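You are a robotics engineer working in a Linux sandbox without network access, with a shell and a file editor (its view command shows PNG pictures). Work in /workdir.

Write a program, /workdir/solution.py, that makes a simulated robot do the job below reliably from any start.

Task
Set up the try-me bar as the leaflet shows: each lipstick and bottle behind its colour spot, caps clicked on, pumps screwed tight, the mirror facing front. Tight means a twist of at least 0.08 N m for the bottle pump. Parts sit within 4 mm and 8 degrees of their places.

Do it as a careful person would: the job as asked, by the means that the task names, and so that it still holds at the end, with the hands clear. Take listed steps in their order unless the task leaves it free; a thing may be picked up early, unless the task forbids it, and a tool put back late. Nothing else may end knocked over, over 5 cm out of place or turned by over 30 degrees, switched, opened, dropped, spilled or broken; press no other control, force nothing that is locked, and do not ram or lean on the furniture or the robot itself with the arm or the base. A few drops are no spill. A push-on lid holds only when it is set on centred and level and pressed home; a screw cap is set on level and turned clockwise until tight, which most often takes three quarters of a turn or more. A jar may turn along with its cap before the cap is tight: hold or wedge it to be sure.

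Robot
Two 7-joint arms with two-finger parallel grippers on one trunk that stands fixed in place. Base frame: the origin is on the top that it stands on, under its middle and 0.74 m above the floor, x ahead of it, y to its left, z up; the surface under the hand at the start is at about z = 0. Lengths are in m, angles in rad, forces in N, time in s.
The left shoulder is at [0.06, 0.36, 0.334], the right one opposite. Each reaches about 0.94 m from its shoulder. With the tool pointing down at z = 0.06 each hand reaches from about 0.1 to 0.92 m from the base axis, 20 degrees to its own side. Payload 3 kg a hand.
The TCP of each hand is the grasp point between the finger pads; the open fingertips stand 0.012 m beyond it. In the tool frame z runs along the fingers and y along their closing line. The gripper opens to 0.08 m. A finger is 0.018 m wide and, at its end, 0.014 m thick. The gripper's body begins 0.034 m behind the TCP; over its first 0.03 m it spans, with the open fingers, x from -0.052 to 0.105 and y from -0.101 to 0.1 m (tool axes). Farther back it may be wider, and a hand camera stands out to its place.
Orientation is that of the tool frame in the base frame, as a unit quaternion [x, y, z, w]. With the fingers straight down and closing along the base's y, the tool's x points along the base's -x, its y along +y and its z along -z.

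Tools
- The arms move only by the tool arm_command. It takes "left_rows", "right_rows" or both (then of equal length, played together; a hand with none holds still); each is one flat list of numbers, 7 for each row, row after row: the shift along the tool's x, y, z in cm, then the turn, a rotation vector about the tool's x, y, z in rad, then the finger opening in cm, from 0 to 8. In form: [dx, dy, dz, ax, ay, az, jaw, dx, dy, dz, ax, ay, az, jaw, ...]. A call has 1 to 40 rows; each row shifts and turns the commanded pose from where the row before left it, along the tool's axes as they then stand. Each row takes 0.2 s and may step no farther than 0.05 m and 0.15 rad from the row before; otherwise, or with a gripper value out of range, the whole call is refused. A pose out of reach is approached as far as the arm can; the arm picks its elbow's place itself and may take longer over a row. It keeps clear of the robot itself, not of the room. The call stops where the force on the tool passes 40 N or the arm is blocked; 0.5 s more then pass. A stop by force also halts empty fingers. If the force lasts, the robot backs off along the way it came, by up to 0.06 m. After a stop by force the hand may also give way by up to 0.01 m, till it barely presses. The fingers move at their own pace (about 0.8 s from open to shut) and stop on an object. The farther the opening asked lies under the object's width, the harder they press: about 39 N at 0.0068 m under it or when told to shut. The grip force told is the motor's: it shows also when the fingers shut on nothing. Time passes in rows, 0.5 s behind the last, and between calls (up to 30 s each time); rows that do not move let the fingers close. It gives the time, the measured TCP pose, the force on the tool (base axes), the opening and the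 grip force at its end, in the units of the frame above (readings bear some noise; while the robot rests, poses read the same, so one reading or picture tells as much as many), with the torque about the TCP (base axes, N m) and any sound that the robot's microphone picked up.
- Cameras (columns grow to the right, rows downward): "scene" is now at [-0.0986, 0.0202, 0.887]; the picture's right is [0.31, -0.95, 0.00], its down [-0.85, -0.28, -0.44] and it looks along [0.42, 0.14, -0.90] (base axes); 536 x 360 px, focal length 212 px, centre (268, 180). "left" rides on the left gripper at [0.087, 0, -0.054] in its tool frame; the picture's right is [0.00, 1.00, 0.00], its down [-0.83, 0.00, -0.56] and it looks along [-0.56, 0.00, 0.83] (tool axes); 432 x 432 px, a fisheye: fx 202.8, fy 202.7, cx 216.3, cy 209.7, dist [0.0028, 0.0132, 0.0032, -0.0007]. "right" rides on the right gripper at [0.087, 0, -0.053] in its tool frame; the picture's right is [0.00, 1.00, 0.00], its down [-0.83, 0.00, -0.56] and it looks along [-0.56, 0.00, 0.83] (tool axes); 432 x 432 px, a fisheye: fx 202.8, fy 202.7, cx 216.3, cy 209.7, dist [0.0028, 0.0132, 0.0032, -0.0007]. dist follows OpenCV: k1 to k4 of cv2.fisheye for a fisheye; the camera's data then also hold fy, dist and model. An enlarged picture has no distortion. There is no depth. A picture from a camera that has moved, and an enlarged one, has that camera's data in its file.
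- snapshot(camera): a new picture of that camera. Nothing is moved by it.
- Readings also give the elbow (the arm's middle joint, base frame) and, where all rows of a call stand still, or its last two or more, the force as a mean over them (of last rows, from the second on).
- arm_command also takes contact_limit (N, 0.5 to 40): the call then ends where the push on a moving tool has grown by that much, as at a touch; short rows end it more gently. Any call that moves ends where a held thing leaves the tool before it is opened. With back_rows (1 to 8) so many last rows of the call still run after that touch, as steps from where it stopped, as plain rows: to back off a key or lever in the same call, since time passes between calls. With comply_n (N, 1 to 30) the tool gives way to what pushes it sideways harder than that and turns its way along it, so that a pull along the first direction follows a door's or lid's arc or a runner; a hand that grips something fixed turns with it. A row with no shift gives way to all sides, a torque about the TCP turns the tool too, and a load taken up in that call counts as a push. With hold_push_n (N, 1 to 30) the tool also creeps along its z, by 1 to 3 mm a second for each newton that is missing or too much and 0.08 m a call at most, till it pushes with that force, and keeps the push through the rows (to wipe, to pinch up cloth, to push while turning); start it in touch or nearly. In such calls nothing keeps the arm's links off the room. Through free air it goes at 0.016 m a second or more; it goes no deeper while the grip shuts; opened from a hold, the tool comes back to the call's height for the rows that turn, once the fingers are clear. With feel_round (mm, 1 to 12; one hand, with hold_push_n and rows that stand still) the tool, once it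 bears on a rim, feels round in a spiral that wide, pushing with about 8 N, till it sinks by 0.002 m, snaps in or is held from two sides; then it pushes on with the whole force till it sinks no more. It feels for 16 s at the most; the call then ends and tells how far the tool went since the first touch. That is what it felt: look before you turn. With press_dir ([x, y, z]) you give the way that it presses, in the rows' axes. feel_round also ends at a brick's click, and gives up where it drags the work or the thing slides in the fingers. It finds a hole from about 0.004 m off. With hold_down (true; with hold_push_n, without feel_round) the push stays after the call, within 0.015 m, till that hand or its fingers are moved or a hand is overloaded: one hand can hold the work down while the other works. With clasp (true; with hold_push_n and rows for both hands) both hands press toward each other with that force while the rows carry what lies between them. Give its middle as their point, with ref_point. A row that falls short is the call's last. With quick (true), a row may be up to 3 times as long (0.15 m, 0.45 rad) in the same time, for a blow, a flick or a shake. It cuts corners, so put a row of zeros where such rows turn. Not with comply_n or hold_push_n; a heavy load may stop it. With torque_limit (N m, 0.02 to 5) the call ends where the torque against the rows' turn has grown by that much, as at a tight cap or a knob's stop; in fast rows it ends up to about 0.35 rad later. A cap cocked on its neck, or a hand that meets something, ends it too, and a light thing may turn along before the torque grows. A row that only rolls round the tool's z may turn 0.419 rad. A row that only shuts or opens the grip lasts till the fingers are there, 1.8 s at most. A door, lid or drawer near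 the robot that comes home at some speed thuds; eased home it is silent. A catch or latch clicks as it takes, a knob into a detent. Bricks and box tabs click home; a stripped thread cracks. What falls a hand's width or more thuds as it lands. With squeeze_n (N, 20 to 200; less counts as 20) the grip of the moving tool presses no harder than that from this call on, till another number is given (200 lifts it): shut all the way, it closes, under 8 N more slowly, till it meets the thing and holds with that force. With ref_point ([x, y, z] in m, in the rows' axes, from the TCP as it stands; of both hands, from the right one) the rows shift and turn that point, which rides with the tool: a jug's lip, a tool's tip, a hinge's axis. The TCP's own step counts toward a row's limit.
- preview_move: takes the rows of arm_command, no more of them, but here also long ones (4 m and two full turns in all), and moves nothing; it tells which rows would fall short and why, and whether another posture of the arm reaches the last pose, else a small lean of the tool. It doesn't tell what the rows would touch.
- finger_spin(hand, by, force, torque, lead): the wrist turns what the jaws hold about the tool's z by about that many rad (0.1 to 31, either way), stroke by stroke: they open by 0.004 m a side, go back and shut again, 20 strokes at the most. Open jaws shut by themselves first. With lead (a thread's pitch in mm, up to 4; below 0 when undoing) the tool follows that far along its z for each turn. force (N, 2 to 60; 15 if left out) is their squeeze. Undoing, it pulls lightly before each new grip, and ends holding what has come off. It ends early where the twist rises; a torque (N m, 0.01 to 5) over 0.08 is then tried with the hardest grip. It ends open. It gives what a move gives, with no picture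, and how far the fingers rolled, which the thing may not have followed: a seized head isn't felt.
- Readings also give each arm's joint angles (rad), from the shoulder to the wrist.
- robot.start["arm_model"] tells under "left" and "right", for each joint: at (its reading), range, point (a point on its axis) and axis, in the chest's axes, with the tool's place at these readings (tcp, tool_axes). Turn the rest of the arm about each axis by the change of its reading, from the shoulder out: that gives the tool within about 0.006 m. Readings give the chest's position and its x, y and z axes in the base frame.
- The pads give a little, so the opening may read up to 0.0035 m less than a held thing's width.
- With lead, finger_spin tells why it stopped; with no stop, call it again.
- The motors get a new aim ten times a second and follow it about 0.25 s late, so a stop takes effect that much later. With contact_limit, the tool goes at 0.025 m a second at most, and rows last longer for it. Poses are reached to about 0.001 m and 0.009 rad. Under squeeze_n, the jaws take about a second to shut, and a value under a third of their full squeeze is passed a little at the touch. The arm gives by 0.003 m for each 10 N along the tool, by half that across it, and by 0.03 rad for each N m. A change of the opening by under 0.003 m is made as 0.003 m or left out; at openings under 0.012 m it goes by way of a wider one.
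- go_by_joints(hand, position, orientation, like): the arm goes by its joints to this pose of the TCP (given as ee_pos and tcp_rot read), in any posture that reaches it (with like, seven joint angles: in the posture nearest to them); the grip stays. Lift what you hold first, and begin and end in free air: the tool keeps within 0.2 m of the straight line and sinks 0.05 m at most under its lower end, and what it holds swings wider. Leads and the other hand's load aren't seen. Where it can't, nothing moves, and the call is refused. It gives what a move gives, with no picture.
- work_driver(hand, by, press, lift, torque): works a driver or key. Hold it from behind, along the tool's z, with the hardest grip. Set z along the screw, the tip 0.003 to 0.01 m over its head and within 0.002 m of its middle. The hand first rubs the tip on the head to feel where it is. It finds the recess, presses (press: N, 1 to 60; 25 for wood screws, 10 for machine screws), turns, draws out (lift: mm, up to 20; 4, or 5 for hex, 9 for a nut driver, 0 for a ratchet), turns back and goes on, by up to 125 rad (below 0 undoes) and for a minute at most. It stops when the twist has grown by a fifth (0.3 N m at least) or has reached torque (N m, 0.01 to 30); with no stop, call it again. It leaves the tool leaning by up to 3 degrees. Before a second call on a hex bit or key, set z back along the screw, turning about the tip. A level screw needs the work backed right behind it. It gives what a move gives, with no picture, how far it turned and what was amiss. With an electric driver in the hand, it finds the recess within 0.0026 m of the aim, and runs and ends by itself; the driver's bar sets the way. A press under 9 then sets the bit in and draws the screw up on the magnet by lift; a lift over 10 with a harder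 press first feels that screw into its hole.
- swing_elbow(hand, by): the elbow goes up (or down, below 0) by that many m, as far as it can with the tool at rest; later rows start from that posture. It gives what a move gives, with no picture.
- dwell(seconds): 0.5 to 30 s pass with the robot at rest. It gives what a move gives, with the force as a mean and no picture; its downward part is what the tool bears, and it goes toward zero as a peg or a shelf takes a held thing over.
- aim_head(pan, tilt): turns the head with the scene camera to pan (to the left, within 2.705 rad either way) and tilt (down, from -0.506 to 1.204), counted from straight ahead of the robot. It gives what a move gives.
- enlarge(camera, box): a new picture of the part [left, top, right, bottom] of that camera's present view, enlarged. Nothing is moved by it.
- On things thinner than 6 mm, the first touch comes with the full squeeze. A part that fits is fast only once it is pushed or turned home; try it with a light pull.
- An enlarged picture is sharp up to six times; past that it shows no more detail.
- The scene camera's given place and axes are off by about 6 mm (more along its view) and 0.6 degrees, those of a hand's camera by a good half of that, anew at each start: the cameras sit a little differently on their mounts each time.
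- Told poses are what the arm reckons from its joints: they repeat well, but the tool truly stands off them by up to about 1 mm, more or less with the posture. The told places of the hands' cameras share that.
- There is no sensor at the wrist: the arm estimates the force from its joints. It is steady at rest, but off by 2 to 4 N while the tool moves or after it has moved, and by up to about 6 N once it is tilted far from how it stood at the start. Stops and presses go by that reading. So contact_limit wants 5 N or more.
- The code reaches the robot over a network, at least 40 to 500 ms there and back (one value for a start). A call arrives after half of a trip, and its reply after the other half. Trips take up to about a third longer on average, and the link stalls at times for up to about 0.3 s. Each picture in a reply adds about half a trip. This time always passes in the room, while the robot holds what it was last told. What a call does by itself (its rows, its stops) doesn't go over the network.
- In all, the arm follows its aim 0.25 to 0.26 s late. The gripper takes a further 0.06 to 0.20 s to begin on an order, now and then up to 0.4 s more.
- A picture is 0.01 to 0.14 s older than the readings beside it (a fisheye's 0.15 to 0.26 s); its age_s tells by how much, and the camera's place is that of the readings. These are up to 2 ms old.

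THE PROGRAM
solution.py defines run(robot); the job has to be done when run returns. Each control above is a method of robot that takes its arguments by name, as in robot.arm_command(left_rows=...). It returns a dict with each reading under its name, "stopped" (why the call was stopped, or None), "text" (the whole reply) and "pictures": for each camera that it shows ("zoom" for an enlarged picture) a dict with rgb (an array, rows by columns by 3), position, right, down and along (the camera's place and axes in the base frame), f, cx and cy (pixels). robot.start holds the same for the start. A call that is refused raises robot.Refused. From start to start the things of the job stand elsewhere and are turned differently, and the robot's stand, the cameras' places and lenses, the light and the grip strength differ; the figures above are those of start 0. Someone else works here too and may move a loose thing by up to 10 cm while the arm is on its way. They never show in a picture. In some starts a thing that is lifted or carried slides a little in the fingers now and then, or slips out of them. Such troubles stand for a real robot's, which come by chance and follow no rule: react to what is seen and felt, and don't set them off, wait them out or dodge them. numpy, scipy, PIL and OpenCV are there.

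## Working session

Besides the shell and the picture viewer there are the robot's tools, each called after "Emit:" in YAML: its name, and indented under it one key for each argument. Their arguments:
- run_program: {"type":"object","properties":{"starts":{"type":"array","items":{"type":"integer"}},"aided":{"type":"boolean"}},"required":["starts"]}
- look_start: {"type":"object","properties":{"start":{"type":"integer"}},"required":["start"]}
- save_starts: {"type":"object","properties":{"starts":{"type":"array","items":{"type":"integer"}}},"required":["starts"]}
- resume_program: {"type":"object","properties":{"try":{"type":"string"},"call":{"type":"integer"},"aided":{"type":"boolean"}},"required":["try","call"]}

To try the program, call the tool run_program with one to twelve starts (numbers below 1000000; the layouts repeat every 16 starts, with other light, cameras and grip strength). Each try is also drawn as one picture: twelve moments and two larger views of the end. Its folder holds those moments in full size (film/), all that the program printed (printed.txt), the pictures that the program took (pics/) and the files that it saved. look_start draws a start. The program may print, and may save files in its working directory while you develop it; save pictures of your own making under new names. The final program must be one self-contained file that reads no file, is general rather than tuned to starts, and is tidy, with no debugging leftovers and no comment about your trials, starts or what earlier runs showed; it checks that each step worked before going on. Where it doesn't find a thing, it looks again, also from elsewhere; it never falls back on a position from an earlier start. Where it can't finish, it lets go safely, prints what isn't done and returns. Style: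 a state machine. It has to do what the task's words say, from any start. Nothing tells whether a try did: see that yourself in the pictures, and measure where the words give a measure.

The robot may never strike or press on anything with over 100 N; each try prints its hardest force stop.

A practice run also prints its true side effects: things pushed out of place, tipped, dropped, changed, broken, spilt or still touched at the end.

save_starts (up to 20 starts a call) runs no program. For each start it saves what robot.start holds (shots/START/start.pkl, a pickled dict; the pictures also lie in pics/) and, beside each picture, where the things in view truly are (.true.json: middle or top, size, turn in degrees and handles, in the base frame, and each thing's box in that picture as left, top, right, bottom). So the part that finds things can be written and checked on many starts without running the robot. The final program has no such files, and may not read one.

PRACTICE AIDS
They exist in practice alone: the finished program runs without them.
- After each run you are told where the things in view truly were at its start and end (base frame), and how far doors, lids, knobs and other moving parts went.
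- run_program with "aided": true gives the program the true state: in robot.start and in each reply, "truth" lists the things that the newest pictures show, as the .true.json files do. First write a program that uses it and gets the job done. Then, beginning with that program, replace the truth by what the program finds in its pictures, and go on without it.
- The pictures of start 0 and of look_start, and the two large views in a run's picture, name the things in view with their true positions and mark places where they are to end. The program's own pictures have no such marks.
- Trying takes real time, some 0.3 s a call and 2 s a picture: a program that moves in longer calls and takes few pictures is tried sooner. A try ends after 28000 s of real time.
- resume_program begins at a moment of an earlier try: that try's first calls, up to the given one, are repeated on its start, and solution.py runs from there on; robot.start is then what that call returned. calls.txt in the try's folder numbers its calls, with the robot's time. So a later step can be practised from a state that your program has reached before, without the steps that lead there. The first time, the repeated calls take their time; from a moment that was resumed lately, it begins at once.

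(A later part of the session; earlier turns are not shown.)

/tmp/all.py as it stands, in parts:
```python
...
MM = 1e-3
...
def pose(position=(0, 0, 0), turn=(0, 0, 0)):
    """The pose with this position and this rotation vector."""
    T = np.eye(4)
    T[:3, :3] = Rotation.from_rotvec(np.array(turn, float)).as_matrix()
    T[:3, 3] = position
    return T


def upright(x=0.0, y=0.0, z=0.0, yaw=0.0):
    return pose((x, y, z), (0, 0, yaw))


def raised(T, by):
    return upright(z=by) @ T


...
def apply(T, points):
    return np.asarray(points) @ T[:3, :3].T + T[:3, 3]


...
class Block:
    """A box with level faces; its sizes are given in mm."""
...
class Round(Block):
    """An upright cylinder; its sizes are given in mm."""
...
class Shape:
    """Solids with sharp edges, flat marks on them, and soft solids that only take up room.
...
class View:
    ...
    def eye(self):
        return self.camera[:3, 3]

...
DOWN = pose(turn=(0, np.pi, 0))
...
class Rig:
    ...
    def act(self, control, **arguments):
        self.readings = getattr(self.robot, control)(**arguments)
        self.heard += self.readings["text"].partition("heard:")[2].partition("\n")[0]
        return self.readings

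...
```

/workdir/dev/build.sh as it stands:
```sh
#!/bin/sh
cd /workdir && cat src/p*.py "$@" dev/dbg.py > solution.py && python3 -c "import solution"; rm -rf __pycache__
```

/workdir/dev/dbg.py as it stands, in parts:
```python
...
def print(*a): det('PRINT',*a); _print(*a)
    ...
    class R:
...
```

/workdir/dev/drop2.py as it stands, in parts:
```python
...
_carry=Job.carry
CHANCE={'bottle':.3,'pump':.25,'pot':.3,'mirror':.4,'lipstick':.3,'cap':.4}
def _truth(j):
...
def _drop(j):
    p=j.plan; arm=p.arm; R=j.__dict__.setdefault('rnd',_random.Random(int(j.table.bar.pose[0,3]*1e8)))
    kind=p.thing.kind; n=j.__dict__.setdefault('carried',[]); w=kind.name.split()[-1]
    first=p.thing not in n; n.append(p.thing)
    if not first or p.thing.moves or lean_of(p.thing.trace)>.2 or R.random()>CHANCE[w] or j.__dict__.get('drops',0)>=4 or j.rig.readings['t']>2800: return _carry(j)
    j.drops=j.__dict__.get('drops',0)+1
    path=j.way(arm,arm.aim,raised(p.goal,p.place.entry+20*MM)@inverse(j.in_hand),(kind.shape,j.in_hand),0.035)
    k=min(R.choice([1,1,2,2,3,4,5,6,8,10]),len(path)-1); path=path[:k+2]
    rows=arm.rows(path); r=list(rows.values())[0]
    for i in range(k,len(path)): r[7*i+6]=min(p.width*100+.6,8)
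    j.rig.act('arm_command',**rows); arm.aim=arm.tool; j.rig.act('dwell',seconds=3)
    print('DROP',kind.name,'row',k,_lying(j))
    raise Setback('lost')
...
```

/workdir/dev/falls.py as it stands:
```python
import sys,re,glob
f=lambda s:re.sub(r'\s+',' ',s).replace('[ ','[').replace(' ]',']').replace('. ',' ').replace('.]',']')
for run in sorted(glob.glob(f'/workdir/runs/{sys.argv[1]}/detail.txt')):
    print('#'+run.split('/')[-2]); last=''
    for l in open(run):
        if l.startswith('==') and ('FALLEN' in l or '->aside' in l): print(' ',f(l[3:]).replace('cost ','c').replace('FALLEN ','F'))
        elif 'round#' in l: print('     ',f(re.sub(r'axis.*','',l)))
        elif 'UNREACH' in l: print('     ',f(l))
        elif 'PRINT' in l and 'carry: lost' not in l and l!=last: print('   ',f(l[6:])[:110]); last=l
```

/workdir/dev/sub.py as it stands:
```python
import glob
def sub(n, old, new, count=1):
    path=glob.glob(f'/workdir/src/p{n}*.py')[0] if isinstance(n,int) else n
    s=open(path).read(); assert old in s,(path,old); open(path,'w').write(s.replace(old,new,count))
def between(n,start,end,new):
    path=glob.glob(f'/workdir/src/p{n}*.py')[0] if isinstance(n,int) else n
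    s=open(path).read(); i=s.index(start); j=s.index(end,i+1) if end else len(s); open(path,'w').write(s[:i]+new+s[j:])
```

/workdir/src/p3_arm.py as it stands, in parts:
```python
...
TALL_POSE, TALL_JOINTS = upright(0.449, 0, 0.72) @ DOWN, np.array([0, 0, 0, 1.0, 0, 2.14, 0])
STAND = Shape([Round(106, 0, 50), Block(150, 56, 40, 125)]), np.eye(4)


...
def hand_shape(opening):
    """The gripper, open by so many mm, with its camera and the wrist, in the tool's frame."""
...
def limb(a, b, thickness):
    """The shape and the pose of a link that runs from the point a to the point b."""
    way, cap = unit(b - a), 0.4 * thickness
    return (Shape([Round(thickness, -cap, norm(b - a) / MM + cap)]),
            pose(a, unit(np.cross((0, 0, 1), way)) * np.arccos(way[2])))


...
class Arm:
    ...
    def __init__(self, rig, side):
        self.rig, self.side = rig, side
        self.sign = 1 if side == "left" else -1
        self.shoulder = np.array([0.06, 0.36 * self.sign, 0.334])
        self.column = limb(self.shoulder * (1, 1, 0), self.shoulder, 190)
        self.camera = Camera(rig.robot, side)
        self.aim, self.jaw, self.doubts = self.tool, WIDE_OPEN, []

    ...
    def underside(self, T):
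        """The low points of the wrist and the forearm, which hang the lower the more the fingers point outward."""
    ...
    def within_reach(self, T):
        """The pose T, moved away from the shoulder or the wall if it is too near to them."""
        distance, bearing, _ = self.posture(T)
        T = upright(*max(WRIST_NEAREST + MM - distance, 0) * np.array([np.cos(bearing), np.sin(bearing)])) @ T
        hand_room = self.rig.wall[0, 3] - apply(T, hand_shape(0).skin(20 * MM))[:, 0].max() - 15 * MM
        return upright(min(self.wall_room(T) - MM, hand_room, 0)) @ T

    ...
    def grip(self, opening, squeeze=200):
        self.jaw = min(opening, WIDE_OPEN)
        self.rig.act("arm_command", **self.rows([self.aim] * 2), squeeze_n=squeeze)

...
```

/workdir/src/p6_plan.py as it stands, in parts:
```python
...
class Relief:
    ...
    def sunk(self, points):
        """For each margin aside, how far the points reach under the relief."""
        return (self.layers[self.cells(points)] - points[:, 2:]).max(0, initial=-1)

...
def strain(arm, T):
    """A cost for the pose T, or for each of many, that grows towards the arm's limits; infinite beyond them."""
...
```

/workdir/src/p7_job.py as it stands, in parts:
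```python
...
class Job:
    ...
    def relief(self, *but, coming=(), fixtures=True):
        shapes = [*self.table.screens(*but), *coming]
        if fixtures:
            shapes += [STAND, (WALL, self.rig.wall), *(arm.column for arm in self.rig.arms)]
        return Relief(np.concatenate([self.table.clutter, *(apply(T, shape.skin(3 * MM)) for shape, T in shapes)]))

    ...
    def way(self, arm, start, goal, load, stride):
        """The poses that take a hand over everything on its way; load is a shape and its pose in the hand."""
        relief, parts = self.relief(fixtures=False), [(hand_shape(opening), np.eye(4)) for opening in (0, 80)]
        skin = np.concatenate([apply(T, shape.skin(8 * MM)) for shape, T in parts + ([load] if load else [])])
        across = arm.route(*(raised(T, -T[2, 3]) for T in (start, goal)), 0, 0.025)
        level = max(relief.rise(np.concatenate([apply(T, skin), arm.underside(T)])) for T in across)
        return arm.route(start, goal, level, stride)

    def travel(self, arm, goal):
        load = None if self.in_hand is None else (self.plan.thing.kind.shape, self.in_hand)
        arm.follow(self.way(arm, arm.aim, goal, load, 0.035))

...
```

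View /workdir/v/a.png

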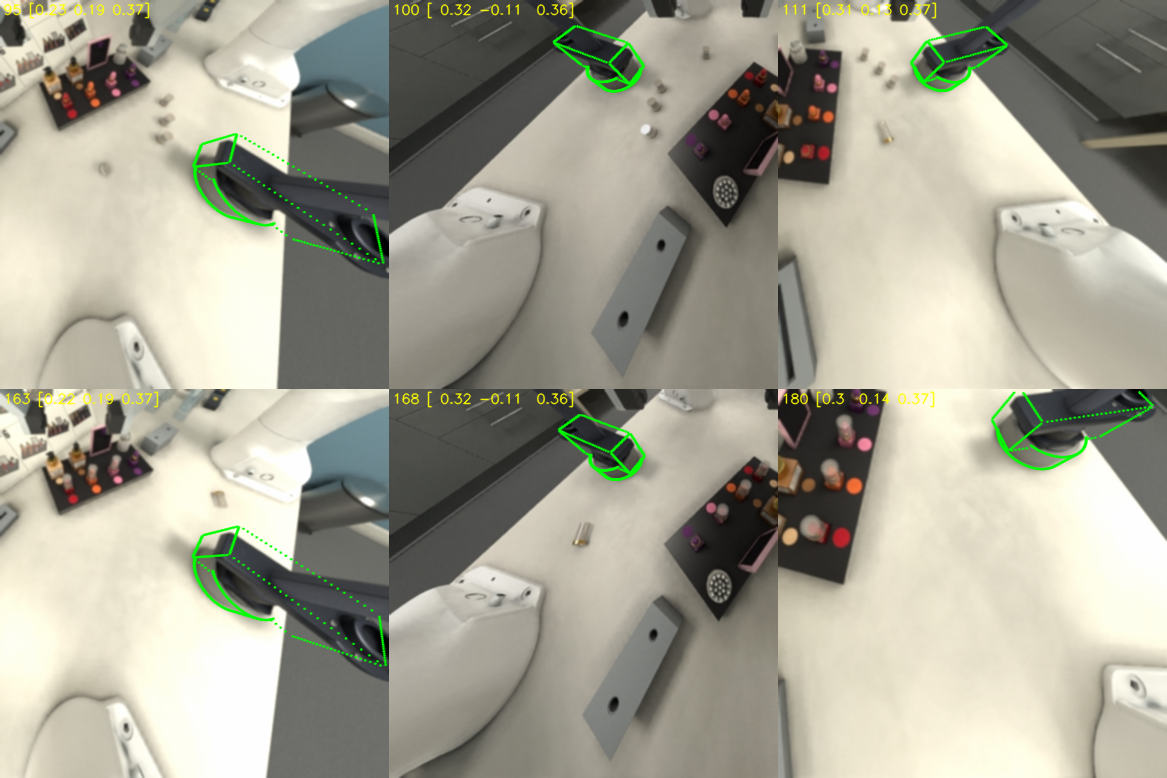

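```bash
cd /workdir/dev; cat > ed27.py <<'E'
from sub import *
sub(3,'Block(150, 56, 40, 125)]), np.eye(4)\n','''Block(150, 56, 40, 125), Block(150, 56, 80, 300, x=-150)]), np.eye(4)
COLUMN = Shape([Round(190, 0, 410), Block(150, 196, 0, 140, x=-75)])
''')
sub(3,'limb(self.shoulder * (1, 1, 0), self.shoulder, 190)','COLUMN, upright(*self.shoulder[:2])')
sub(3,'.max() - 15 * MM','.max() - 28 * MM')
E
python3 ed27.py; python3 - <<'E'
s=open('drop2.py').read()
i=s.index("    path=j.way("); k=s.index("    print('DROP'")
s=s[:i]+'''    rel=j.relief(); bar=j.table.bar.pose; U=R.uniform
    regions={'base':lambda:(U(-.01,.08),R.choice([-1,1])*U(.1,.2)),'bar':lambda:apply(bar,(U(-.13,.13),U(-.06,.0),0))[:2],'gap':lambda:apply(bar,(U(-.14,.14),U(.095,.12),0))[:2],
             'end':lambda:apply(bar,(R.choice([-1,-1,1])*U(.165,.19),U(-.05,.09),0))[:2],'front':lambda:apply(bar,(U(-.14,.14),U(-.11,-.09),0))[:2],'wall':lambda:(j.rig.wall[0,3]-U(.06,.14),R.choice([U(-.3,-.17),U(.36,.46)]))}
    name=R.choice({'bottle':['gap','wall','end'],'pump':['base','end','front','bar'],'pot':['gap','wall','end'],'mirror':['end','wall'],'lipstick':['end','end','bar','base','front'],'cap':['base','base','bar','front']}[w])
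    skin=np.concatenate([hand_shape(80).skin(8*MM),apply(j.in_hand,kind.shape.skin(4*MM))]); best=[]
    for _ in range(400):
        T=upright(*regions[name](),0,U(0,6.3))@DOWN@pose(turn=(0,R.choice([-.6,.6]),0))@pose(-apply(j.in_hand,kind.shape.middle))
        T=raised(T,rel.sunk(np.concatenate([apply(T,skin),arm.underside(T)]))[3]+.015)
        if strain(arm,T)<6: best.append(T)
        if len(best)>3: break
    if not best: j.drops-=1; return _carry(j)
    j.travel(arm,min(best,key=lambda T:T[2,3])); arm.grip(p.width+.03); j.rig.act('dwell',seconds=3); k=name
'''+s[k:]
s=s.replace("'bottle':.3,'pump':.25,'pot':.3,'mirror':.4,'lipstick':.3,'cap':.4","'bottle':.2,'pump':.2,'pot':.4,'mirror':.3,'lipstick':.35,'cap':.55")
open('drop4.py','w').write(s)
E
cd ..; dev/build.sh dev/drop4.py
```

```text
(no output)
```

Emit:
run_program:
  starts: [80,84,89,82,85,91]
  aided: true

```text
start 80: the program ran to its end; ended at 3220 s after 1513 calls; force stops 3, the hardest at 40 N; side effects: none; picture: runs/036_start80/film.png
truly, at the start (base frame, m): try-me bar middle [0.369, 0.036, 0.016], turned -95.0 degrees; ruby tester lipstick middle [0.454, 0.269, 0.035], turned -114.0 degrees; coral tester lipstick middle [0.334, 0.216, 0.035], turned -17.0 degrees; petal tester lipstick middle [0.386, 0.258, 0.035], turned -124.0 degrees; plum tester lipstick middle [0.253, 0.235, 0.035], turned -99.0 degrees; buff tester bottle middle [0.543, -0.147, 0.037], turned -104.0 degrees; pecan tester bottle middle [0.318, -0.178, 0.037], turned 139.0 degrees; tester mirror middle [0.416, 0.469, 0.067], turned -95.0 degrees; swab pot middle [0.607, -0.157, 0.039], turned 51.0 degrees; lipstick cap middle [0.248, 0.11, 0.021], turned 140.0 degrees; lipstick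 cap middle [0.215, 0.054, 0.021], turned 85.0 degrees; lipstick cap middle [0.25, -0.031, 0.021], turned 82.0 degrees; lipstick cap middle [0.186, -0.031, 0.021], turned 84.0 degrees; bottle pump middle [0.185, -0.155, 0.052], turned -52.0 degrees; bottle pump middle [0.224, -0.206, 0.052], turned -52.0 degrees; try-me bar leaflet middle [0.589, 0.127, 0.133], turned -90.0 degrees
truly, at the end (base frame, m): try-me bar middle [0.369, 0.036, 0.016], turned -95.0 degrees; ruby tester lipstick middle [0.35, 0.137, 0.051], turned -95.0 degrees; coral tester lipstick middle [0.344, 0.072, 0.051], turned -95.0 degrees; petal tester lipstick middle [0.06, -0.164, 0.01], turned 111.0 degrees; plum tester lipstick middle [0.333, -0.06, 0.051], turned 85.0 degrees; buff tester bottle middle [0.418, 0.144, 0.047], turned -95.0 degrees; pecan tester bottle middle [0.413, 0.079, 0.047], turned -95.0 degrees; tester mirror middle [0.418, -0.005, 0.073], turned -95.0 degrees; swab pot middle [0.4, -0.079, 0.051], turned 31.0 degrees; lipstick cap middle [0.35, 0.137, 0.073], turned 130.0 degrees; lipstick cap middle [0.344, 0.072, 0.073], turned -131.0 degrees; lipstick cap middle [0.022, 0.137, 0.011], turned -76.0 degrees; lipstick cap middle [0.333, -0.06, 0.073], turned -57.0 degrees; bottle pump middle [0.096, -0.038, 0.014], turned 32.0 degrees; bottle pump middle [0.418, 0.144, 0.074], turned -115.0 degrees; shipping label middle [0.22, 0.69, 0.075], turned -90.0 degrees
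DROP pump row end bot.pum[ 417. -140.   23.]/60
carry: lost
inspect: the pump is off its place
examine: the pump is not in sight
examine: the pump is not in sight
seat: the pump does not go down into its place
seat: the pump does not go down into its place
carry: the left arm did not get there (stopped in row 35 (left hand): the force on the tool passed its limit at 40 N (the readings are from after the stop); the commanded pose is now the measured one)
carry: the left arm did not get there (stopped in row 7 (left hand): the force on the tool passed its limit at 40 N (the readings are from after the stop); the commanded pose is now the measured one)
carry: the left arm did not get there (out of reach)
choose: the pump is not in sight, or not in reach
choose: the pump is not in sight, or not in reach
choose: the pump is not in sight, or not in reach
DROP petal lipstick row base pet.lip[  60. -164.   10.]/90 bot.pum[ 96. -38.  14.]/93
carry: lost
examine: the petal lipstick is not in sight
examine: the petal lipstick is not in sight
choose: the petal lipstick is not in sight, or not in reach
choose: the petal lipstick is not in sight, or not in reach
choose: the petal lipstick is not in sight, or not in reach
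DROP cap row base pet.lip[  60. -164.   10.]/90 lip.cap[ 22. 137.  11.]/90 bot.pum[ 96. -38.  14.]/93
carry: lost
examine: the cap is not in sight
examine: the cap is not in sight
Not done: pump of the buff bottle, pump of the pecan bottle, petal lipstick, cap of the petal lipstick

start 84: the program ran to its end; ended at 1903 s after 951 calls; force stops 2, the hardest at 40 N; side effects: none; picture: runs/036_start84/film.png
truly, at the start (base frame, m): try-me bar middle [0.35, -0.011, 0.016], turned -111.0 degrees; ruby tester lipstick middle [0.332, 0.274, 0.035], turned 94.0 degrees; coral tester lipstick middle [0.148, 0.077, 0.035], turned -130.0 degrees; petal tester lipstick middle [0.268, 0.183, 0.035], turned -60.0 degrees; plum tester lipstick middle [0.155, 0.145, 0.035], turned -63.0 degrees; buff tester bottle middle [0.321, -0.367, 0.037], turned -93.0 degrees; pecan tester bottle middle [0.439, -0.21, 0.037], turned -72.0 degrees; tester mirror middle [0.43, 0.274, 0.067], turned -81.0 degrees; swab pot middle [0.455, -0.301, 0.039], turned 84.0 degrees; bottle pump middle [0.285, -0.214, 0.052], turned -98.0 degrees; bottle pump middle [0.276, -0.278, 0.052], turned -98.0 degrees; try-me bar leaflet middle [0.593, 0.025, 0.133], turned -91.0 degrees; broad security case middle [0.395, -0.44, 0.038], turned -86.0 degrees; pump holder middle [0.28, -0.246, 0.028], turned -98.0 degrees; mirror rest middle [0.427, 0.273, 0.011], turned -81.0 degrees; tall security case middle [0.285, -0.46, 0.054], turned -84.0 degrees
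truly, at the end (base frame, m): try-me bar middle [0.35, -0.011, 0.016], turned -111.0 degrees; ruby tester lipstick middle [0.36, 0.091, 0.051], turned -21.0 degrees; coral tester lipstick middle [0.337, 0.03, 0.051], turned -21.0 degrees; petal tester lipstick middle [0.312, -0.031, 0.051], turned -111.0 degrees; plum tester lipstick middle [0.288, -0.092, 0.051], turned -111.0 degrees; buff tester bottle middle [0.428, 0.078, 0.047], turned -111.0 degrees; pecan tester bottle middle [0.404, 0.017, 0.047], turned -112.0 degrees; tester mirror middle [0.387, -0.064, 0.073], turned -111.0 degrees; swab pot middle [0.346, -0.129, 0.051], turned 48.0 degrees; lipstick cap middle [0.312, -0.031, 0.073], turned 21.0 degrees; lipstick cap middle [0.36, 0.091, 0.073], turned 26.0 degrees; lipstick cap middle [0.288, -0.092, 0.073], turned -56.0 degrees; lipstick cap middle [0.337, 0.03, 0.073], turned 24.0 degrees; bottle pump middle [0.428, 0.078, 0.074], turned 9.0 degrees; bottle pump middle [0.404, 0.017, 0.074], turned 38.0 degrees
DROP ruby lipstick row bar rub.lip[379.  64.  42.]/90
carry: lost
DROP cap row front lip.cap[234.  97.  11.]/90
carry: lost
reach: the left arm did not get there (stopped in row 2 (left hand): the force on the tool passed its limit at 40 N (the readings are from after the stop); the commanded pose is now the measured one)
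reach: the cap is not where it should be
carry: the right arm did not get there (stopped in row 33 (right hand): the force on the tool passed its limit at 40 N (the readings are from after the stop); the commanded pose is now the measured one)
carry: the left arm did not get there (out of reach)
Not done: pump of the buff bottle, pump of the pecan bottle

start 89: the program ran to its end; ended at 3056 s after 1592 calls; force stops 0; side effects: none; picture: runs/036_start89/film.png
truly, at the start (base frame, m): try-me bar middle [0.348, -0.021, 0.016], turned -112.0 degrees; ruby tester lipstick middle [0.463, 0.182, 0.035], turned -105.0 degrees; coral tester lipstick middle [0.188, 0.167, 0.035], turned -126.0 degrees; petal tester lipstick middle [0.301, 0.236, 0.035], turned 13.0 degrees; plum tester lipstick middle [0.364, 0.215, 0.035], turned -58.0 degrees; buff tester bottle middle [0.441, -0.337, 0.037], turned -131.0 degrees; pecan tester bottle middle [0.356, -0.251, 0.037], turned -74.0 degrees; tester mirror middle [0.375, 0.389, 0.067], turned -82.0 degrees; swab pot middle [0.449, -0.241, 0.039], turned 87.0 degrees; lipstick cap middle [0.108, -0.036, 0.021], turned 66.0 degrees; lipstick cap middle [0.172, -0.093, 0.021], turned 99.0 degrees; bottle pump middle [0.283, -0.265, 0.052], turned -93.0 degrees; bottle pump middle [0.28, -0.329, 0.052], turned -93.0 degrees; try-me bar leaflet middle [0.592, -0.046, 0.133], turned -90.0 degrees; broad security case middle [0.395, -0.44, 0.038], turned -86.0 degrees; pump holder middle [0.282, -0.297, 0.028], turned -93.0 degrees
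truly, at the end (base frame, m): try-me bar middle [0.348, -0.021, 0.016], turned -112.0 degrees; ruby tester lipstick middle [0.358, 0.082, 0.051], turned -22.0 degrees; coral tester lipstick middle [0.335, 0.019, 0.051], turned -112.0 degrees; petal tester lipstick middle [0.31, -0.042, 0.051], turned 158.0 degrees; plum tester lipstick middle [0.287, -0.103, 0.051], turned -22.0 degrees; buff tester bottle middle [0.426, 0.068, 0.047], turned -111.0 degrees; pecan tester bottle middle [0.402, 0.007, 0.047], turned -112.0 degrees; tester mirror middle [0.384, -0.074, 0.073], turned -112.0 degrees; swab pot middle [0.344, -0.14, 0.051], turned 66.0 degrees; lipstick cap middle [0.335, 0.019, 0.073], turned 131.0 degrees; lipstick cap middle [0.287, -0.103, 0.073], turned -157.0 degrees; lipstick cap middle [0.358, 0.082, 0.073], turned 110.0 degrees; lipstick cap middle [0.063, 0.123, 0.011], turned 51.0 degrees; bottle pump middle [0.426, 0.068, 0.074], turned 9.0 degrees; bottle pump middle [0.402, 0.007, 0.074], turned 23.0 degrees
truly, parts that move: shipping carton back wall turns from 90 (shut) to 0 (open) degrees: 178 at the start, 178 to 178 on the way, 178 at the end; shipping carton back bottom flap turns from 90 (shut) to 0 (open) degrees: 0 at the start, 0 to 0 on the way, 0 at the end; shipping carton back top flap turns from 90 (shut) to 0 (open) degrees: 0 at the start, 0 to 0 on the way, 0 at the end
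DROP plum lipstick row front plu.lip[312. 144.  10.]/90
carry: lost
DROP coral lipstick row front cor.lip[265.  59.  10.]/90
carry: lost
DROP ruby lipstick row front rub.lip[230.  46.  10.]/90 lip.cap[179.  22.  11.]/90
carry: lost
reach: the ruby lipstick is not where it should be
carry: the left hand has lost what it held
DROP cap row base lip.cap[ 63. 123.  11.]/90
carry: lost
examine: the cap is not in sight
examine: the cap is not in sight
carry: the left hand has lost what it held
choose: the cap is not in sight, or not in reach
choose: the cap is not in sight, or not in reach
choose: the cap is not in sight, or not in reach
Not done: pump of the buff bottle, pump of the pecan bottle, cap of the petal lipstick

start 82: the program ran to its end; ended at 2902 s after 1567 calls; force stops 0; side effects: none; picture: runs/036_start82/film.png
truly, at the start (base frame, m): try-me bar middle [0.367, 0.031, 0.016], turned -92.0 degrees; ruby tester lipstick middle [0.367, 0.223, 0.035], turned -55.0 degrees; coral tester lipstick middle [0.257, 0.253, 0.035], turned 59.0 degrees; petal tester lipstick middle [0.428, 0.292, 0.035], turned -92.0 degrees; plum tester lipstick middle [0.28, 0.316, 0.035], turned 85.0 degrees; buff tester bottle middle [0.431, -0.309, 0.037], turned -75.0 degrees; pecan tester bottle middle [0.386, -0.162, 0.037], turned -82.0 degrees; tester mirror middle [0.446, 0.419, 0.067], turned -121.0 degrees; swab pot middle [0.508, -0.233, 0.039], turned 117.0 degrees; bottle pump middle [0.279, -0.209, 0.052], turned -114.0 degrees; bottle pump middle [0.253, -0.267, 0.052], turned -114.0 degrees; try-me bar leaflet middle [0.586, 0.115, 0.133], turned -85.0 degrees; broad security case middle [0.445, -0.39, 0.038], turned -86.0 degrees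; mirror rest middle [0.443, 0.421, 0.011], turned -121.0 degrees; slim security case middle [0.445, -0.495, 0.046], turned -98.0 degrees; tall security case middle [0.335, -0.41, 0.054], turned -84.0 degrees
truly, at the end (base frame, m): try-me bar middle [0.367, 0.031, 0.016], turned -92.0 degrees; ruby tester lipstick middle [0.343, 0.131, 0.051], turned -2.0 degrees; coral tester lipstick middle [0.34, 0.066, 0.051], turned -93.0 degrees; petal tester lipstick middle [0.338, -0.001, 0.051], turned -2.0 degrees; plum tester lipstick middle [0.335, -0.066, 0.051], turned -92.0 degrees; buff tester bottle middle [0.411, 0.142, 0.047], turned -93.0 degrees; pecan tester bottle middle [0.409, 0.075, 0.047], turned 88.0 degrees; tester mirror middle [0.418, -0.007, 0.073], turned -92.0 degrees; swab pot middle [0.402, -0.082, 0.051], turned 163.0 degrees; lipstick cap middle [0.338, -0.001, 0.073], turned 130.0 degrees; lipstick cap middle [0.343, 0.131, 0.073], turned -78.0 degrees; lipstick cap middle [0.34, 0.066, 0.073], turned 143.0 degrees; lipstick cap middle [0.335, -0.066, 0.073], turned 142.0 degrees; bottle pump middle [0.411, 0.142, 0.074], turned 27.0 degrees; bottle pump middle [0.409, 0.075, 0.074], turned -2.0 degrees
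DROP swab pot row gap swa.pot[460.  83.  18.]/90
carry: lost
carry: the left hand has lost what it held
carry: the right hand has lost what it held
DROP ruby lipstick row front rub.lip[330. -17.  42.]/90
carry: lost
approach: the ruby lipstick is no longer where it was
choose: the petal lipstick is not in sight, or not in reach
DROP cap row base lip.cap[ 200. -117.   11.]/90
carry: lost
reach: the cap is not where it should be
DROP cap row front lip.cap[268. -70.  11.]/90
carry: lost
Not done: pump of the buff bottle, pump of the pecan bottle

start 85: the program ran to its end; ended at 3623 s after 1732 calls; force stops 1, the hardest at 40 N; side effects: none; picture: runs/036_start85/film.png
truly, at the start (base frame, m): try-me bar middle [0.325, 0.063, 0.016], turned -95.0 degrees; ruby tester lipstick middle [0.363, 0.247, 0.035], turned -75.0 degrees; coral tester lipstick middle [0.217, 0.28, 0.035], turned -103.0 degrees; petal tester lipstick middle [0.443, 0.16, 0.035], turned -85.0 degrees; plum tester lipstick middle [0.292, 0.387, 0.035], turned -81.0 degrees; buff tester bottle middle [0.326, -0.249, 0.037], turned -112.0 degrees; pecan tester bottle middle [0.292, -0.184, 0.037], turned -55.0 degrees; tester mirror middle [0.467, 0.358, 0.067], turned -76.0 degrees; swab pot middle [0.404, -0.149, 0.039], turned 164.0 degrees; lipstick cap middle [0.17, 0.221, 0.021], turned 7.0 degrees; lipstick cap middle [0.196, 0.171, 0.021], turned 125.0 degrees; lipstick cap middle [0.158, 0.082, 0.021], turned 72.0 degrees; lipstick cap middle [0.114, 0.09, 0.021], turned 53.0 degrees; bottle pump middle [0.171, -0.152, 0.052], turned -53.0 degrees; bottle pump middle [0.209, -0.203, 0.052], turned -53.0 degrees; mirror rest middle [0.464, 0.357, 0.011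], turned -76.0 degrees
truly, at the end (base frame, m): try-me bar middle [0.325, 0.063, 0.016], turned -95.0 degrees; ruby tester lipstick middle [0.307, 0.164, 0.051], turned 85.0 degrees; coral tester lipstick middle [0.3, 0.098, 0.051], turned 85.0 degrees; petal tester lipstick middle [0.294, 0.032, 0.051], turned -95.0 degrees; plum tester lipstick middle [0.292, 0.389, 0.035], turned -85.0 degrees; buff tester bottle middle [0.375, 0.171, 0.047], turned -95.0 degrees; pecan tester bottle middle [0.369, 0.105, 0.047], turned 85.0 degrees; tester mirror middle [0.374, 0.023, 0.073], turned -95.0 degrees; swab pot middle [0.301, 0.342, 0.018], turned 82.0 degrees; lipstick cap middle [0.294, 0.032, 0.073], turned -101.0 degrees; lipstick cap middle [0.196, 0.171, 0.021], turned 125.0 degrees; lipstick cap middle [0.158, 0.082, 0.021], turned 72.0 degrees; lipstick cap middle [0.114, 0.09, 0.021], turned 53.0 degrees; bottle pump middle [0.375, 0.171, 0.074], turned 175.0 degrees; bottle pump middle [0.369, 0.105, 0.074], turned 175.0 degrees; shipping label middle [0.17, 0.74, 0.075], turned -90.0 degrees
DROP ruby lipstick row end rub.lip[ 358. -140.   10.]/90
carry: lost
DROP swab pot row end rub.lip[ 358. -140.   10.]/90 swa.pot[301. 342.  18.]/90
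carry: lost
examine: the right arm did not get there (out of reach)
examine: the right arm did not get there (out of reach)
examine: the right arm did not get there (out of reach)
examine: the right arm did not get there (out of reach)
examine: the right arm did not get there (out of reach)
examine: the swab pot is not in sight
examine: the swab pot is not in sight
DROP pecan bottle row wall pec.bot[576. 476.  18.]/90 swa.pot[301. 342.  18.]/90
carry: lost
choose: the swab pot is not in sight, or not in reach
choose: the swab pot is not in sight, or not in reach
examine: the right arm did not get there (stopped in row 16 (right hand): the force on the tool passed its limit at 40 N (the readings are from after the stop); the commanded pose is now the measured one)
choose: the swab pot is not in sight, or not in reach
choose: the plum lipstick is not in sight, or not in reach
choose: the plum lipstick is not in sight, or not in reach
choose: the plum lipstick is not in sight, or not in reach
Not done: pump of the buff bottle, pump of the pecan bottle, swab pot, plum lipstick, cap of the ruby lipstick, cap of the coral lipstick, cap of the plum lipstick

start 91: the program ran to its end; ended at 3287 s after 1662 calls; force stops 2, the hardest at 40 N; side effects: none; picture: runs/036_start91/film.png
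truly, at the start (base frame, m): try-me bar middle [0.333, 0.006, 0.016], turned -94.0 degrees; ruby tester lipstick middle [0.419, 0.192, 0.035], turned -64.0 degrees; coral tester lipstick middle [0.253, 0.242, 0.035], turned -66.0 degrees; petal tester lipstick middle [0.351, 0.23, 0.035], turned -114.0 degrees; plum tester lipstick middle [0.183, 0.127, 0.035], turned -172.0 degrees; buff tester bottle middle [0.279, -0.22, 0.037], turned 85.0 degrees; pecan tester bottle middle [0.41, -0.184, 0.037], turned -107.0 degrees; tester mirror middle [0.285, 0.406, 0.067], turned -76.0 degrees; swab pot middle [0.455, -0.246, 0.039], turned -117.0 degrees; lipstick cap middle [0.163, 0.024, 0.021], turned 119.0 degrees; lipstick cap middle [0.221, 0.046, 0.021], turned 90.0 degrees; lipstick cap middle [0.162, -0.054, 0.021], turned 107.0 degrees; lipstick cap middle [0.118, -0.076, 0.021], turned 104.0 degrees; bottle pump middle [0.192, -0.18, 0.052], turned -108.0 degrees; bottle pump middle [0.172, -0.241, 0.052], turned -108.0 degrees; try-me bar leaflet middle [0.579, 0.051, 0.133], turned -90.0 degrees
truly, at the end (base frame, m): try-me bar middle [0.333, 0.006, 0.016], turned -94.0 degrees; ruby tester lipstick middle [0.312, 0.107, 0.051], turned 86.0 degrees; coral tester lipstick middle [0.307, 0.041, 0.051], turned 176.0 degrees; petal tester lipstick middle [0.302, -0.025, 0.051], turned -4.0 degrees; plum tester lipstick middle [0.298, -0.09, 0.051], turned 176.0 degrees; buff tester bottle middle [0.381, 0.115, 0.047], turned 176.0 degrees; pecan tester bottle middle [0.375, 0.049, 0.047], turned -4.0 degrees; tester mirror middle [0.385, -0.034, 0.072], turned -94.0 degrees; swab pot middle [0.364, -0.109, 0.051], turned -121.0 degrees; lipstick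 cap middle [0.312, 0.107, 0.073], turned -53.0 degrees; lipstick cap middle [0.307, 0.041, 0.073], turned 83.0 degrees; lipstick cap middle [0.302, -0.025, 0.073], turned 104.0 degrees; lipstick cap middle [0.298, -0.09, 0.073], turned -154.0 degrees; bottle pump middle [0.381, 0.115, 0.074], turned 8.0 degrees; bottle pump middle [0.375, 0.049, 0.074], turned -169.0 degrees
DROP pecan bottle row wall 
carry: lost
DROP buff bottle row gap buf.bot[422. -59.  37.]/47
carry: lost
seat: the buff bottle does not go down into its place
carry: the right hand has lost what it held
DROP pump row front bot.pum[ 194. -111.   14.]/93
carry: lost
inspect: the pump is not where it was put
inspect: the pump is not where it was put
DROP petal lipstick row end pet.lip[ 307. -181.   10.]/90
carry: lost
inspect: the petal lipstick is not where it should be
reach: the petal lipstick is not where it should be
Not done: pump of the buff bottle, pump of the pecan bottle
```

```bash
cd /workdir; for s in 80 84 85 91; do echo "#$s"; grep -n -E "passed its limit|leant|blocked" runs/036_start$s/detail.txt | grep -v PRINT | sed 's/(the readings are from after the stop); the commanded pose is now the measured one//; s/  */ /g' | cut -c1-330; done; grep -h "joints \[" runs/036*/detail.txt | grep -E "2\.[0-9] +2\. " 
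```

```text
#80
129: t=1027.1 l {} p=[ 185.5 -155.1 115.2] F=[0.1, 1.8, 4.1] o=24.8/43.6 stopped in row 35 (left hand): the force on the tool passed its limit at 40 N 
132: t=1030.4 l {} p=[ 186.4 -155.5 115.4] F=[-1.6, 2.1, 3.5] o=24.8/43.7 stopped in row 7 (left hand): the force on the tool passed its limit at 40 N 
137: t=1036.1 l {'contact': 6} p=[ 187. -158.6 112.2] F=[-0.4, 1.7, 3.4] o=24.9/43.7 stopped in row 3 (left hand): the force on the tool passed its limit at 40 N 
#84
228: t=1289.7 l {} p=[233.7 101.6 13.1] F=[-2.2, -0.6, -0.7] o=30.7/0.0 stopped in row 2 (left hand): the force on the tool passed its limit at 40 N 
275: t=1597.7 r {} p=[ 550.6 -480.1 53.8] F=[0.6, -2.2, -1.1] o=19.7/22.2 stopped in row 33 (right hand): the force on the tool passed its limit at 40 N 
#85
234: t=2750.3 r {} p=[ 547.8 -520.6 230.7] F=[0.5, -0.5, 0.6] o=59.8/0.1 stopped in row 16 (right hand): the force on the tool passed its limit at 40 N 
#91
133: t=1039.7 l {'hold_pu': 7, 'press_d': [-0.0015340015340020068, 0.007046007046007502, 0.9999739999739998]} p=[ 199.6 -106.1 38.1] F=[1.1, -0.1, 1.9] o=0.2/0.4 stopped in row 13 (left hand): the force on the tool passed its limit at 40 N 
166: t=1334.6 l {'hold_pu': 7, 'press_d': [-0.001589245108573084, -0.0012134236237791556, 0.9999980009495493]} p=[198.5 -92.2 37.6] F=[-0.9, 2.4, 1.5] o=0.0/0.0 stopped in row 18 (left hand): the force on the tool passed its limit at 40 N 
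    joints [-0.6  0.4  2.2  2.  -0.4  1.4  0.3]
    joints [ 1.3  0.5 -2.2  2.   0.4  1.4 -0.3]
    joints [ 2.8  0.7 -2.1  2.   0.6  1.5 -0.5]
    joints [-2.1  0.8  2.1  2.  -0.7  1.6  0.6]
    joints [ 2.7  0.8 -2.1  2.   0.7  1.6 -0.6]
    joints [ 2.2  0.6 -2.2  2.   0.5  1.5 -0.4]
```

```bash
cd /workdir; python3 dev/falls.py "036_start8[04]" | cut -c1-140 | sed 's/cpu [0-9.]* //'
```

```text
#036_start80
  t=239.6 swab pot->aside right c14.4 h51 tilt-12 w36 at [610 -155] 
    DROP pump row end bot.pum[417 -140 23]/60 
       round#58+4 pump lead [414 -129 34] like 0.53 at [417.5 -140.1 22.5] lean 61 
  t=517.6 pump->pump of the buff bottle left c31.5 h14 tilt48 w25 at [417 -136] F61 lean 18/48 to [418 146 72] 
    inspect: the pump is off its place 
       round#82+4 pump lead [399 130 82] like 0.35 at [417.9 144.8 75.4] lean 7 
       round#86+4 pump lead [416 -144 22] like 0.00 
    examine: the pump is not in sight 
       round#102+4 pump lead [416 -144 22] like 0.00 
       round#119+4 pump lead [429 125 82] like 0.33 at [417.9 144.7 75.4] lean 7 
       round#123+4 pump lead [416 -144 22] like 0.00 
    seat: the pump does not go down into its place 
    carry: the left arm did not get there (stopped in row 35 (left hand): the force on the tool passed its limit a
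    carry: the left arm did not get there (stopped in row 7 (left hand): the force on the tool passed its limit at
    carry: the left arm did not get there (out of reach) 
       round#147+4 pump lead [184 40 82] like 0.12 at [147.6 5.5 78.6] lean 44 
       round#151+4 pump lead [416 -144 22] like 0.00 
    choose: the pump is not in sight, or not in reach 
       round#170+4 pump lead [416 -144 22] like 0.00 
       round#187+5 pump lead [189 -104 82] like 0.06 at [139.8 -65.6 57.7] lean 62 
       round#192+4 pump lead [416 -144 22] like 0.00 
    DROP petal lipstick row base pet.lip[60 -164 10]/90 bot.pum[96 -38 14]/93 
       round#238+4 petal lipstick lead [385 259 35] like 0.04 at [357.5 192.1 95.5] lean 43 
    examine: the petal lipstick is not in sight 
       round#255+4 petal lipstick lead [385 259 35] like 0.00 at [385 212 88.4] lean 134 
       round#271+4 petal lipstick lead [144 -264 82] like 0.13 at [163.4 -196.5 79.9] lean 60 
       round#275+4 petal lipstick lead [385 259 35] like 0.00 at [366.1 218.6 108.3] lean 32 
    choose: the petal lipstick is not in sight, or not in reach 
       round#311+4 petal lipstick lead [385 259 35] like 0.00 
       round#328+4 petal lipstick lead [385 259 35] like 0.00 
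    DROP cap row base pet.lip[60 -164 10]/90 lip.cap[22 137 11]/90 bot.pum[96 -38 14]/93 
       round#372+4 cap lead [189 25 82] like 0.08 at [143.2 16 71.3] lean 152 
       round#376+4 cap lead [249 -28 20] like 0.01 at [280.2 -27.1 22.9] lean 151 
    examine: the cap is not in sight 
       round#393+4 cap lead [249 -28 20] like 0.01 at [311.3 -1.5 16.5] lean 71 
       round#410+4 cap lead [249 -28 20] like 0.01 at [283.9 -3.5 36.3] lean 79 
    Not done: pump of the buff bottle, pump of the pecan bottle, petal lipstick, cap of the petal lipstick 
#036_start84
       UNREACHABLE left [0.48 -0.78 1.2] rows 23 
       UNREACHABLE left [0.67 -1.24 -2.3] rows 13 
       UNREACHABLE left [0.48 -0.78 1.2] rows 17 
       UNREACHABLE left [0.67 -1.24 0.84] rows 10 
    DROP ruby lipstick row bar rub.lip[379 64 42]/90 
       round#87+4 ruby lipstick lead [354 80 46] like 0.55 at [379 63.7 41.6] lean 90 
  t=770.7 ruby lipstick->bed left c71.9 h31 tilt74 w20 at [347 80] F90 lean 16/16 to [493 499 10] 
       round#94+4 ruby lipstick lead [475 530 9] like 0.65 at [476.1 530.2 9.6] lean 90 
  t=851.4 ruby lipstick->aside left c36.5 h31 tilt58 w20 at [494 499] F90 lean 32/58 to [475 530 0] 
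    DROP cap row front lip.cap[234 97 11]/90 
       round#136+4 cap lead [239 115 16] like 0.58 at [233.7 97.1 8.9] lean 93 
  t=1233.6 cap->bed left c69.8 h16 tilt-90 w20 at [234 117] F93 lean 3/0 to [485 548 11] 
    reach: the left arm did not get there (stopped in row 2 (left hand): the force on the tool passed its limit at
  t=1358.8 cap->bed right c68.9 h16 tilt90 w20 at [234 117] F93 lean 3/0 to [247 275 11] 
    reach: the cap is not where it should be 
       round#169+4 cap lead [229 60 16] like 0.54 at [229.2 43.6 10.5] lean 90 
  t=1528.6 cap->bed right c91.3 h16 tilt58 w20 at [230 64] F90 lean 32/32 to [550 -495 11] 
    carry: the right arm did not get there (stopped in row 33 (right hand): the force on the tool passed its limit
       round#176+4 cap lead [550 -474 10] like 0.51 at [549.1 -474.7 10.5] lean 90 
  t=1623.5 cap->cap of the ruby lipstick right c38.9 h32 tilt-50 w20 at [549 -495] F90 lean 40/50 to [359 92 52] 
    carry: the left arm did not get there (out of reach) 
    Not done: pump of the buff bottle, pump of the pecan bottle 
```

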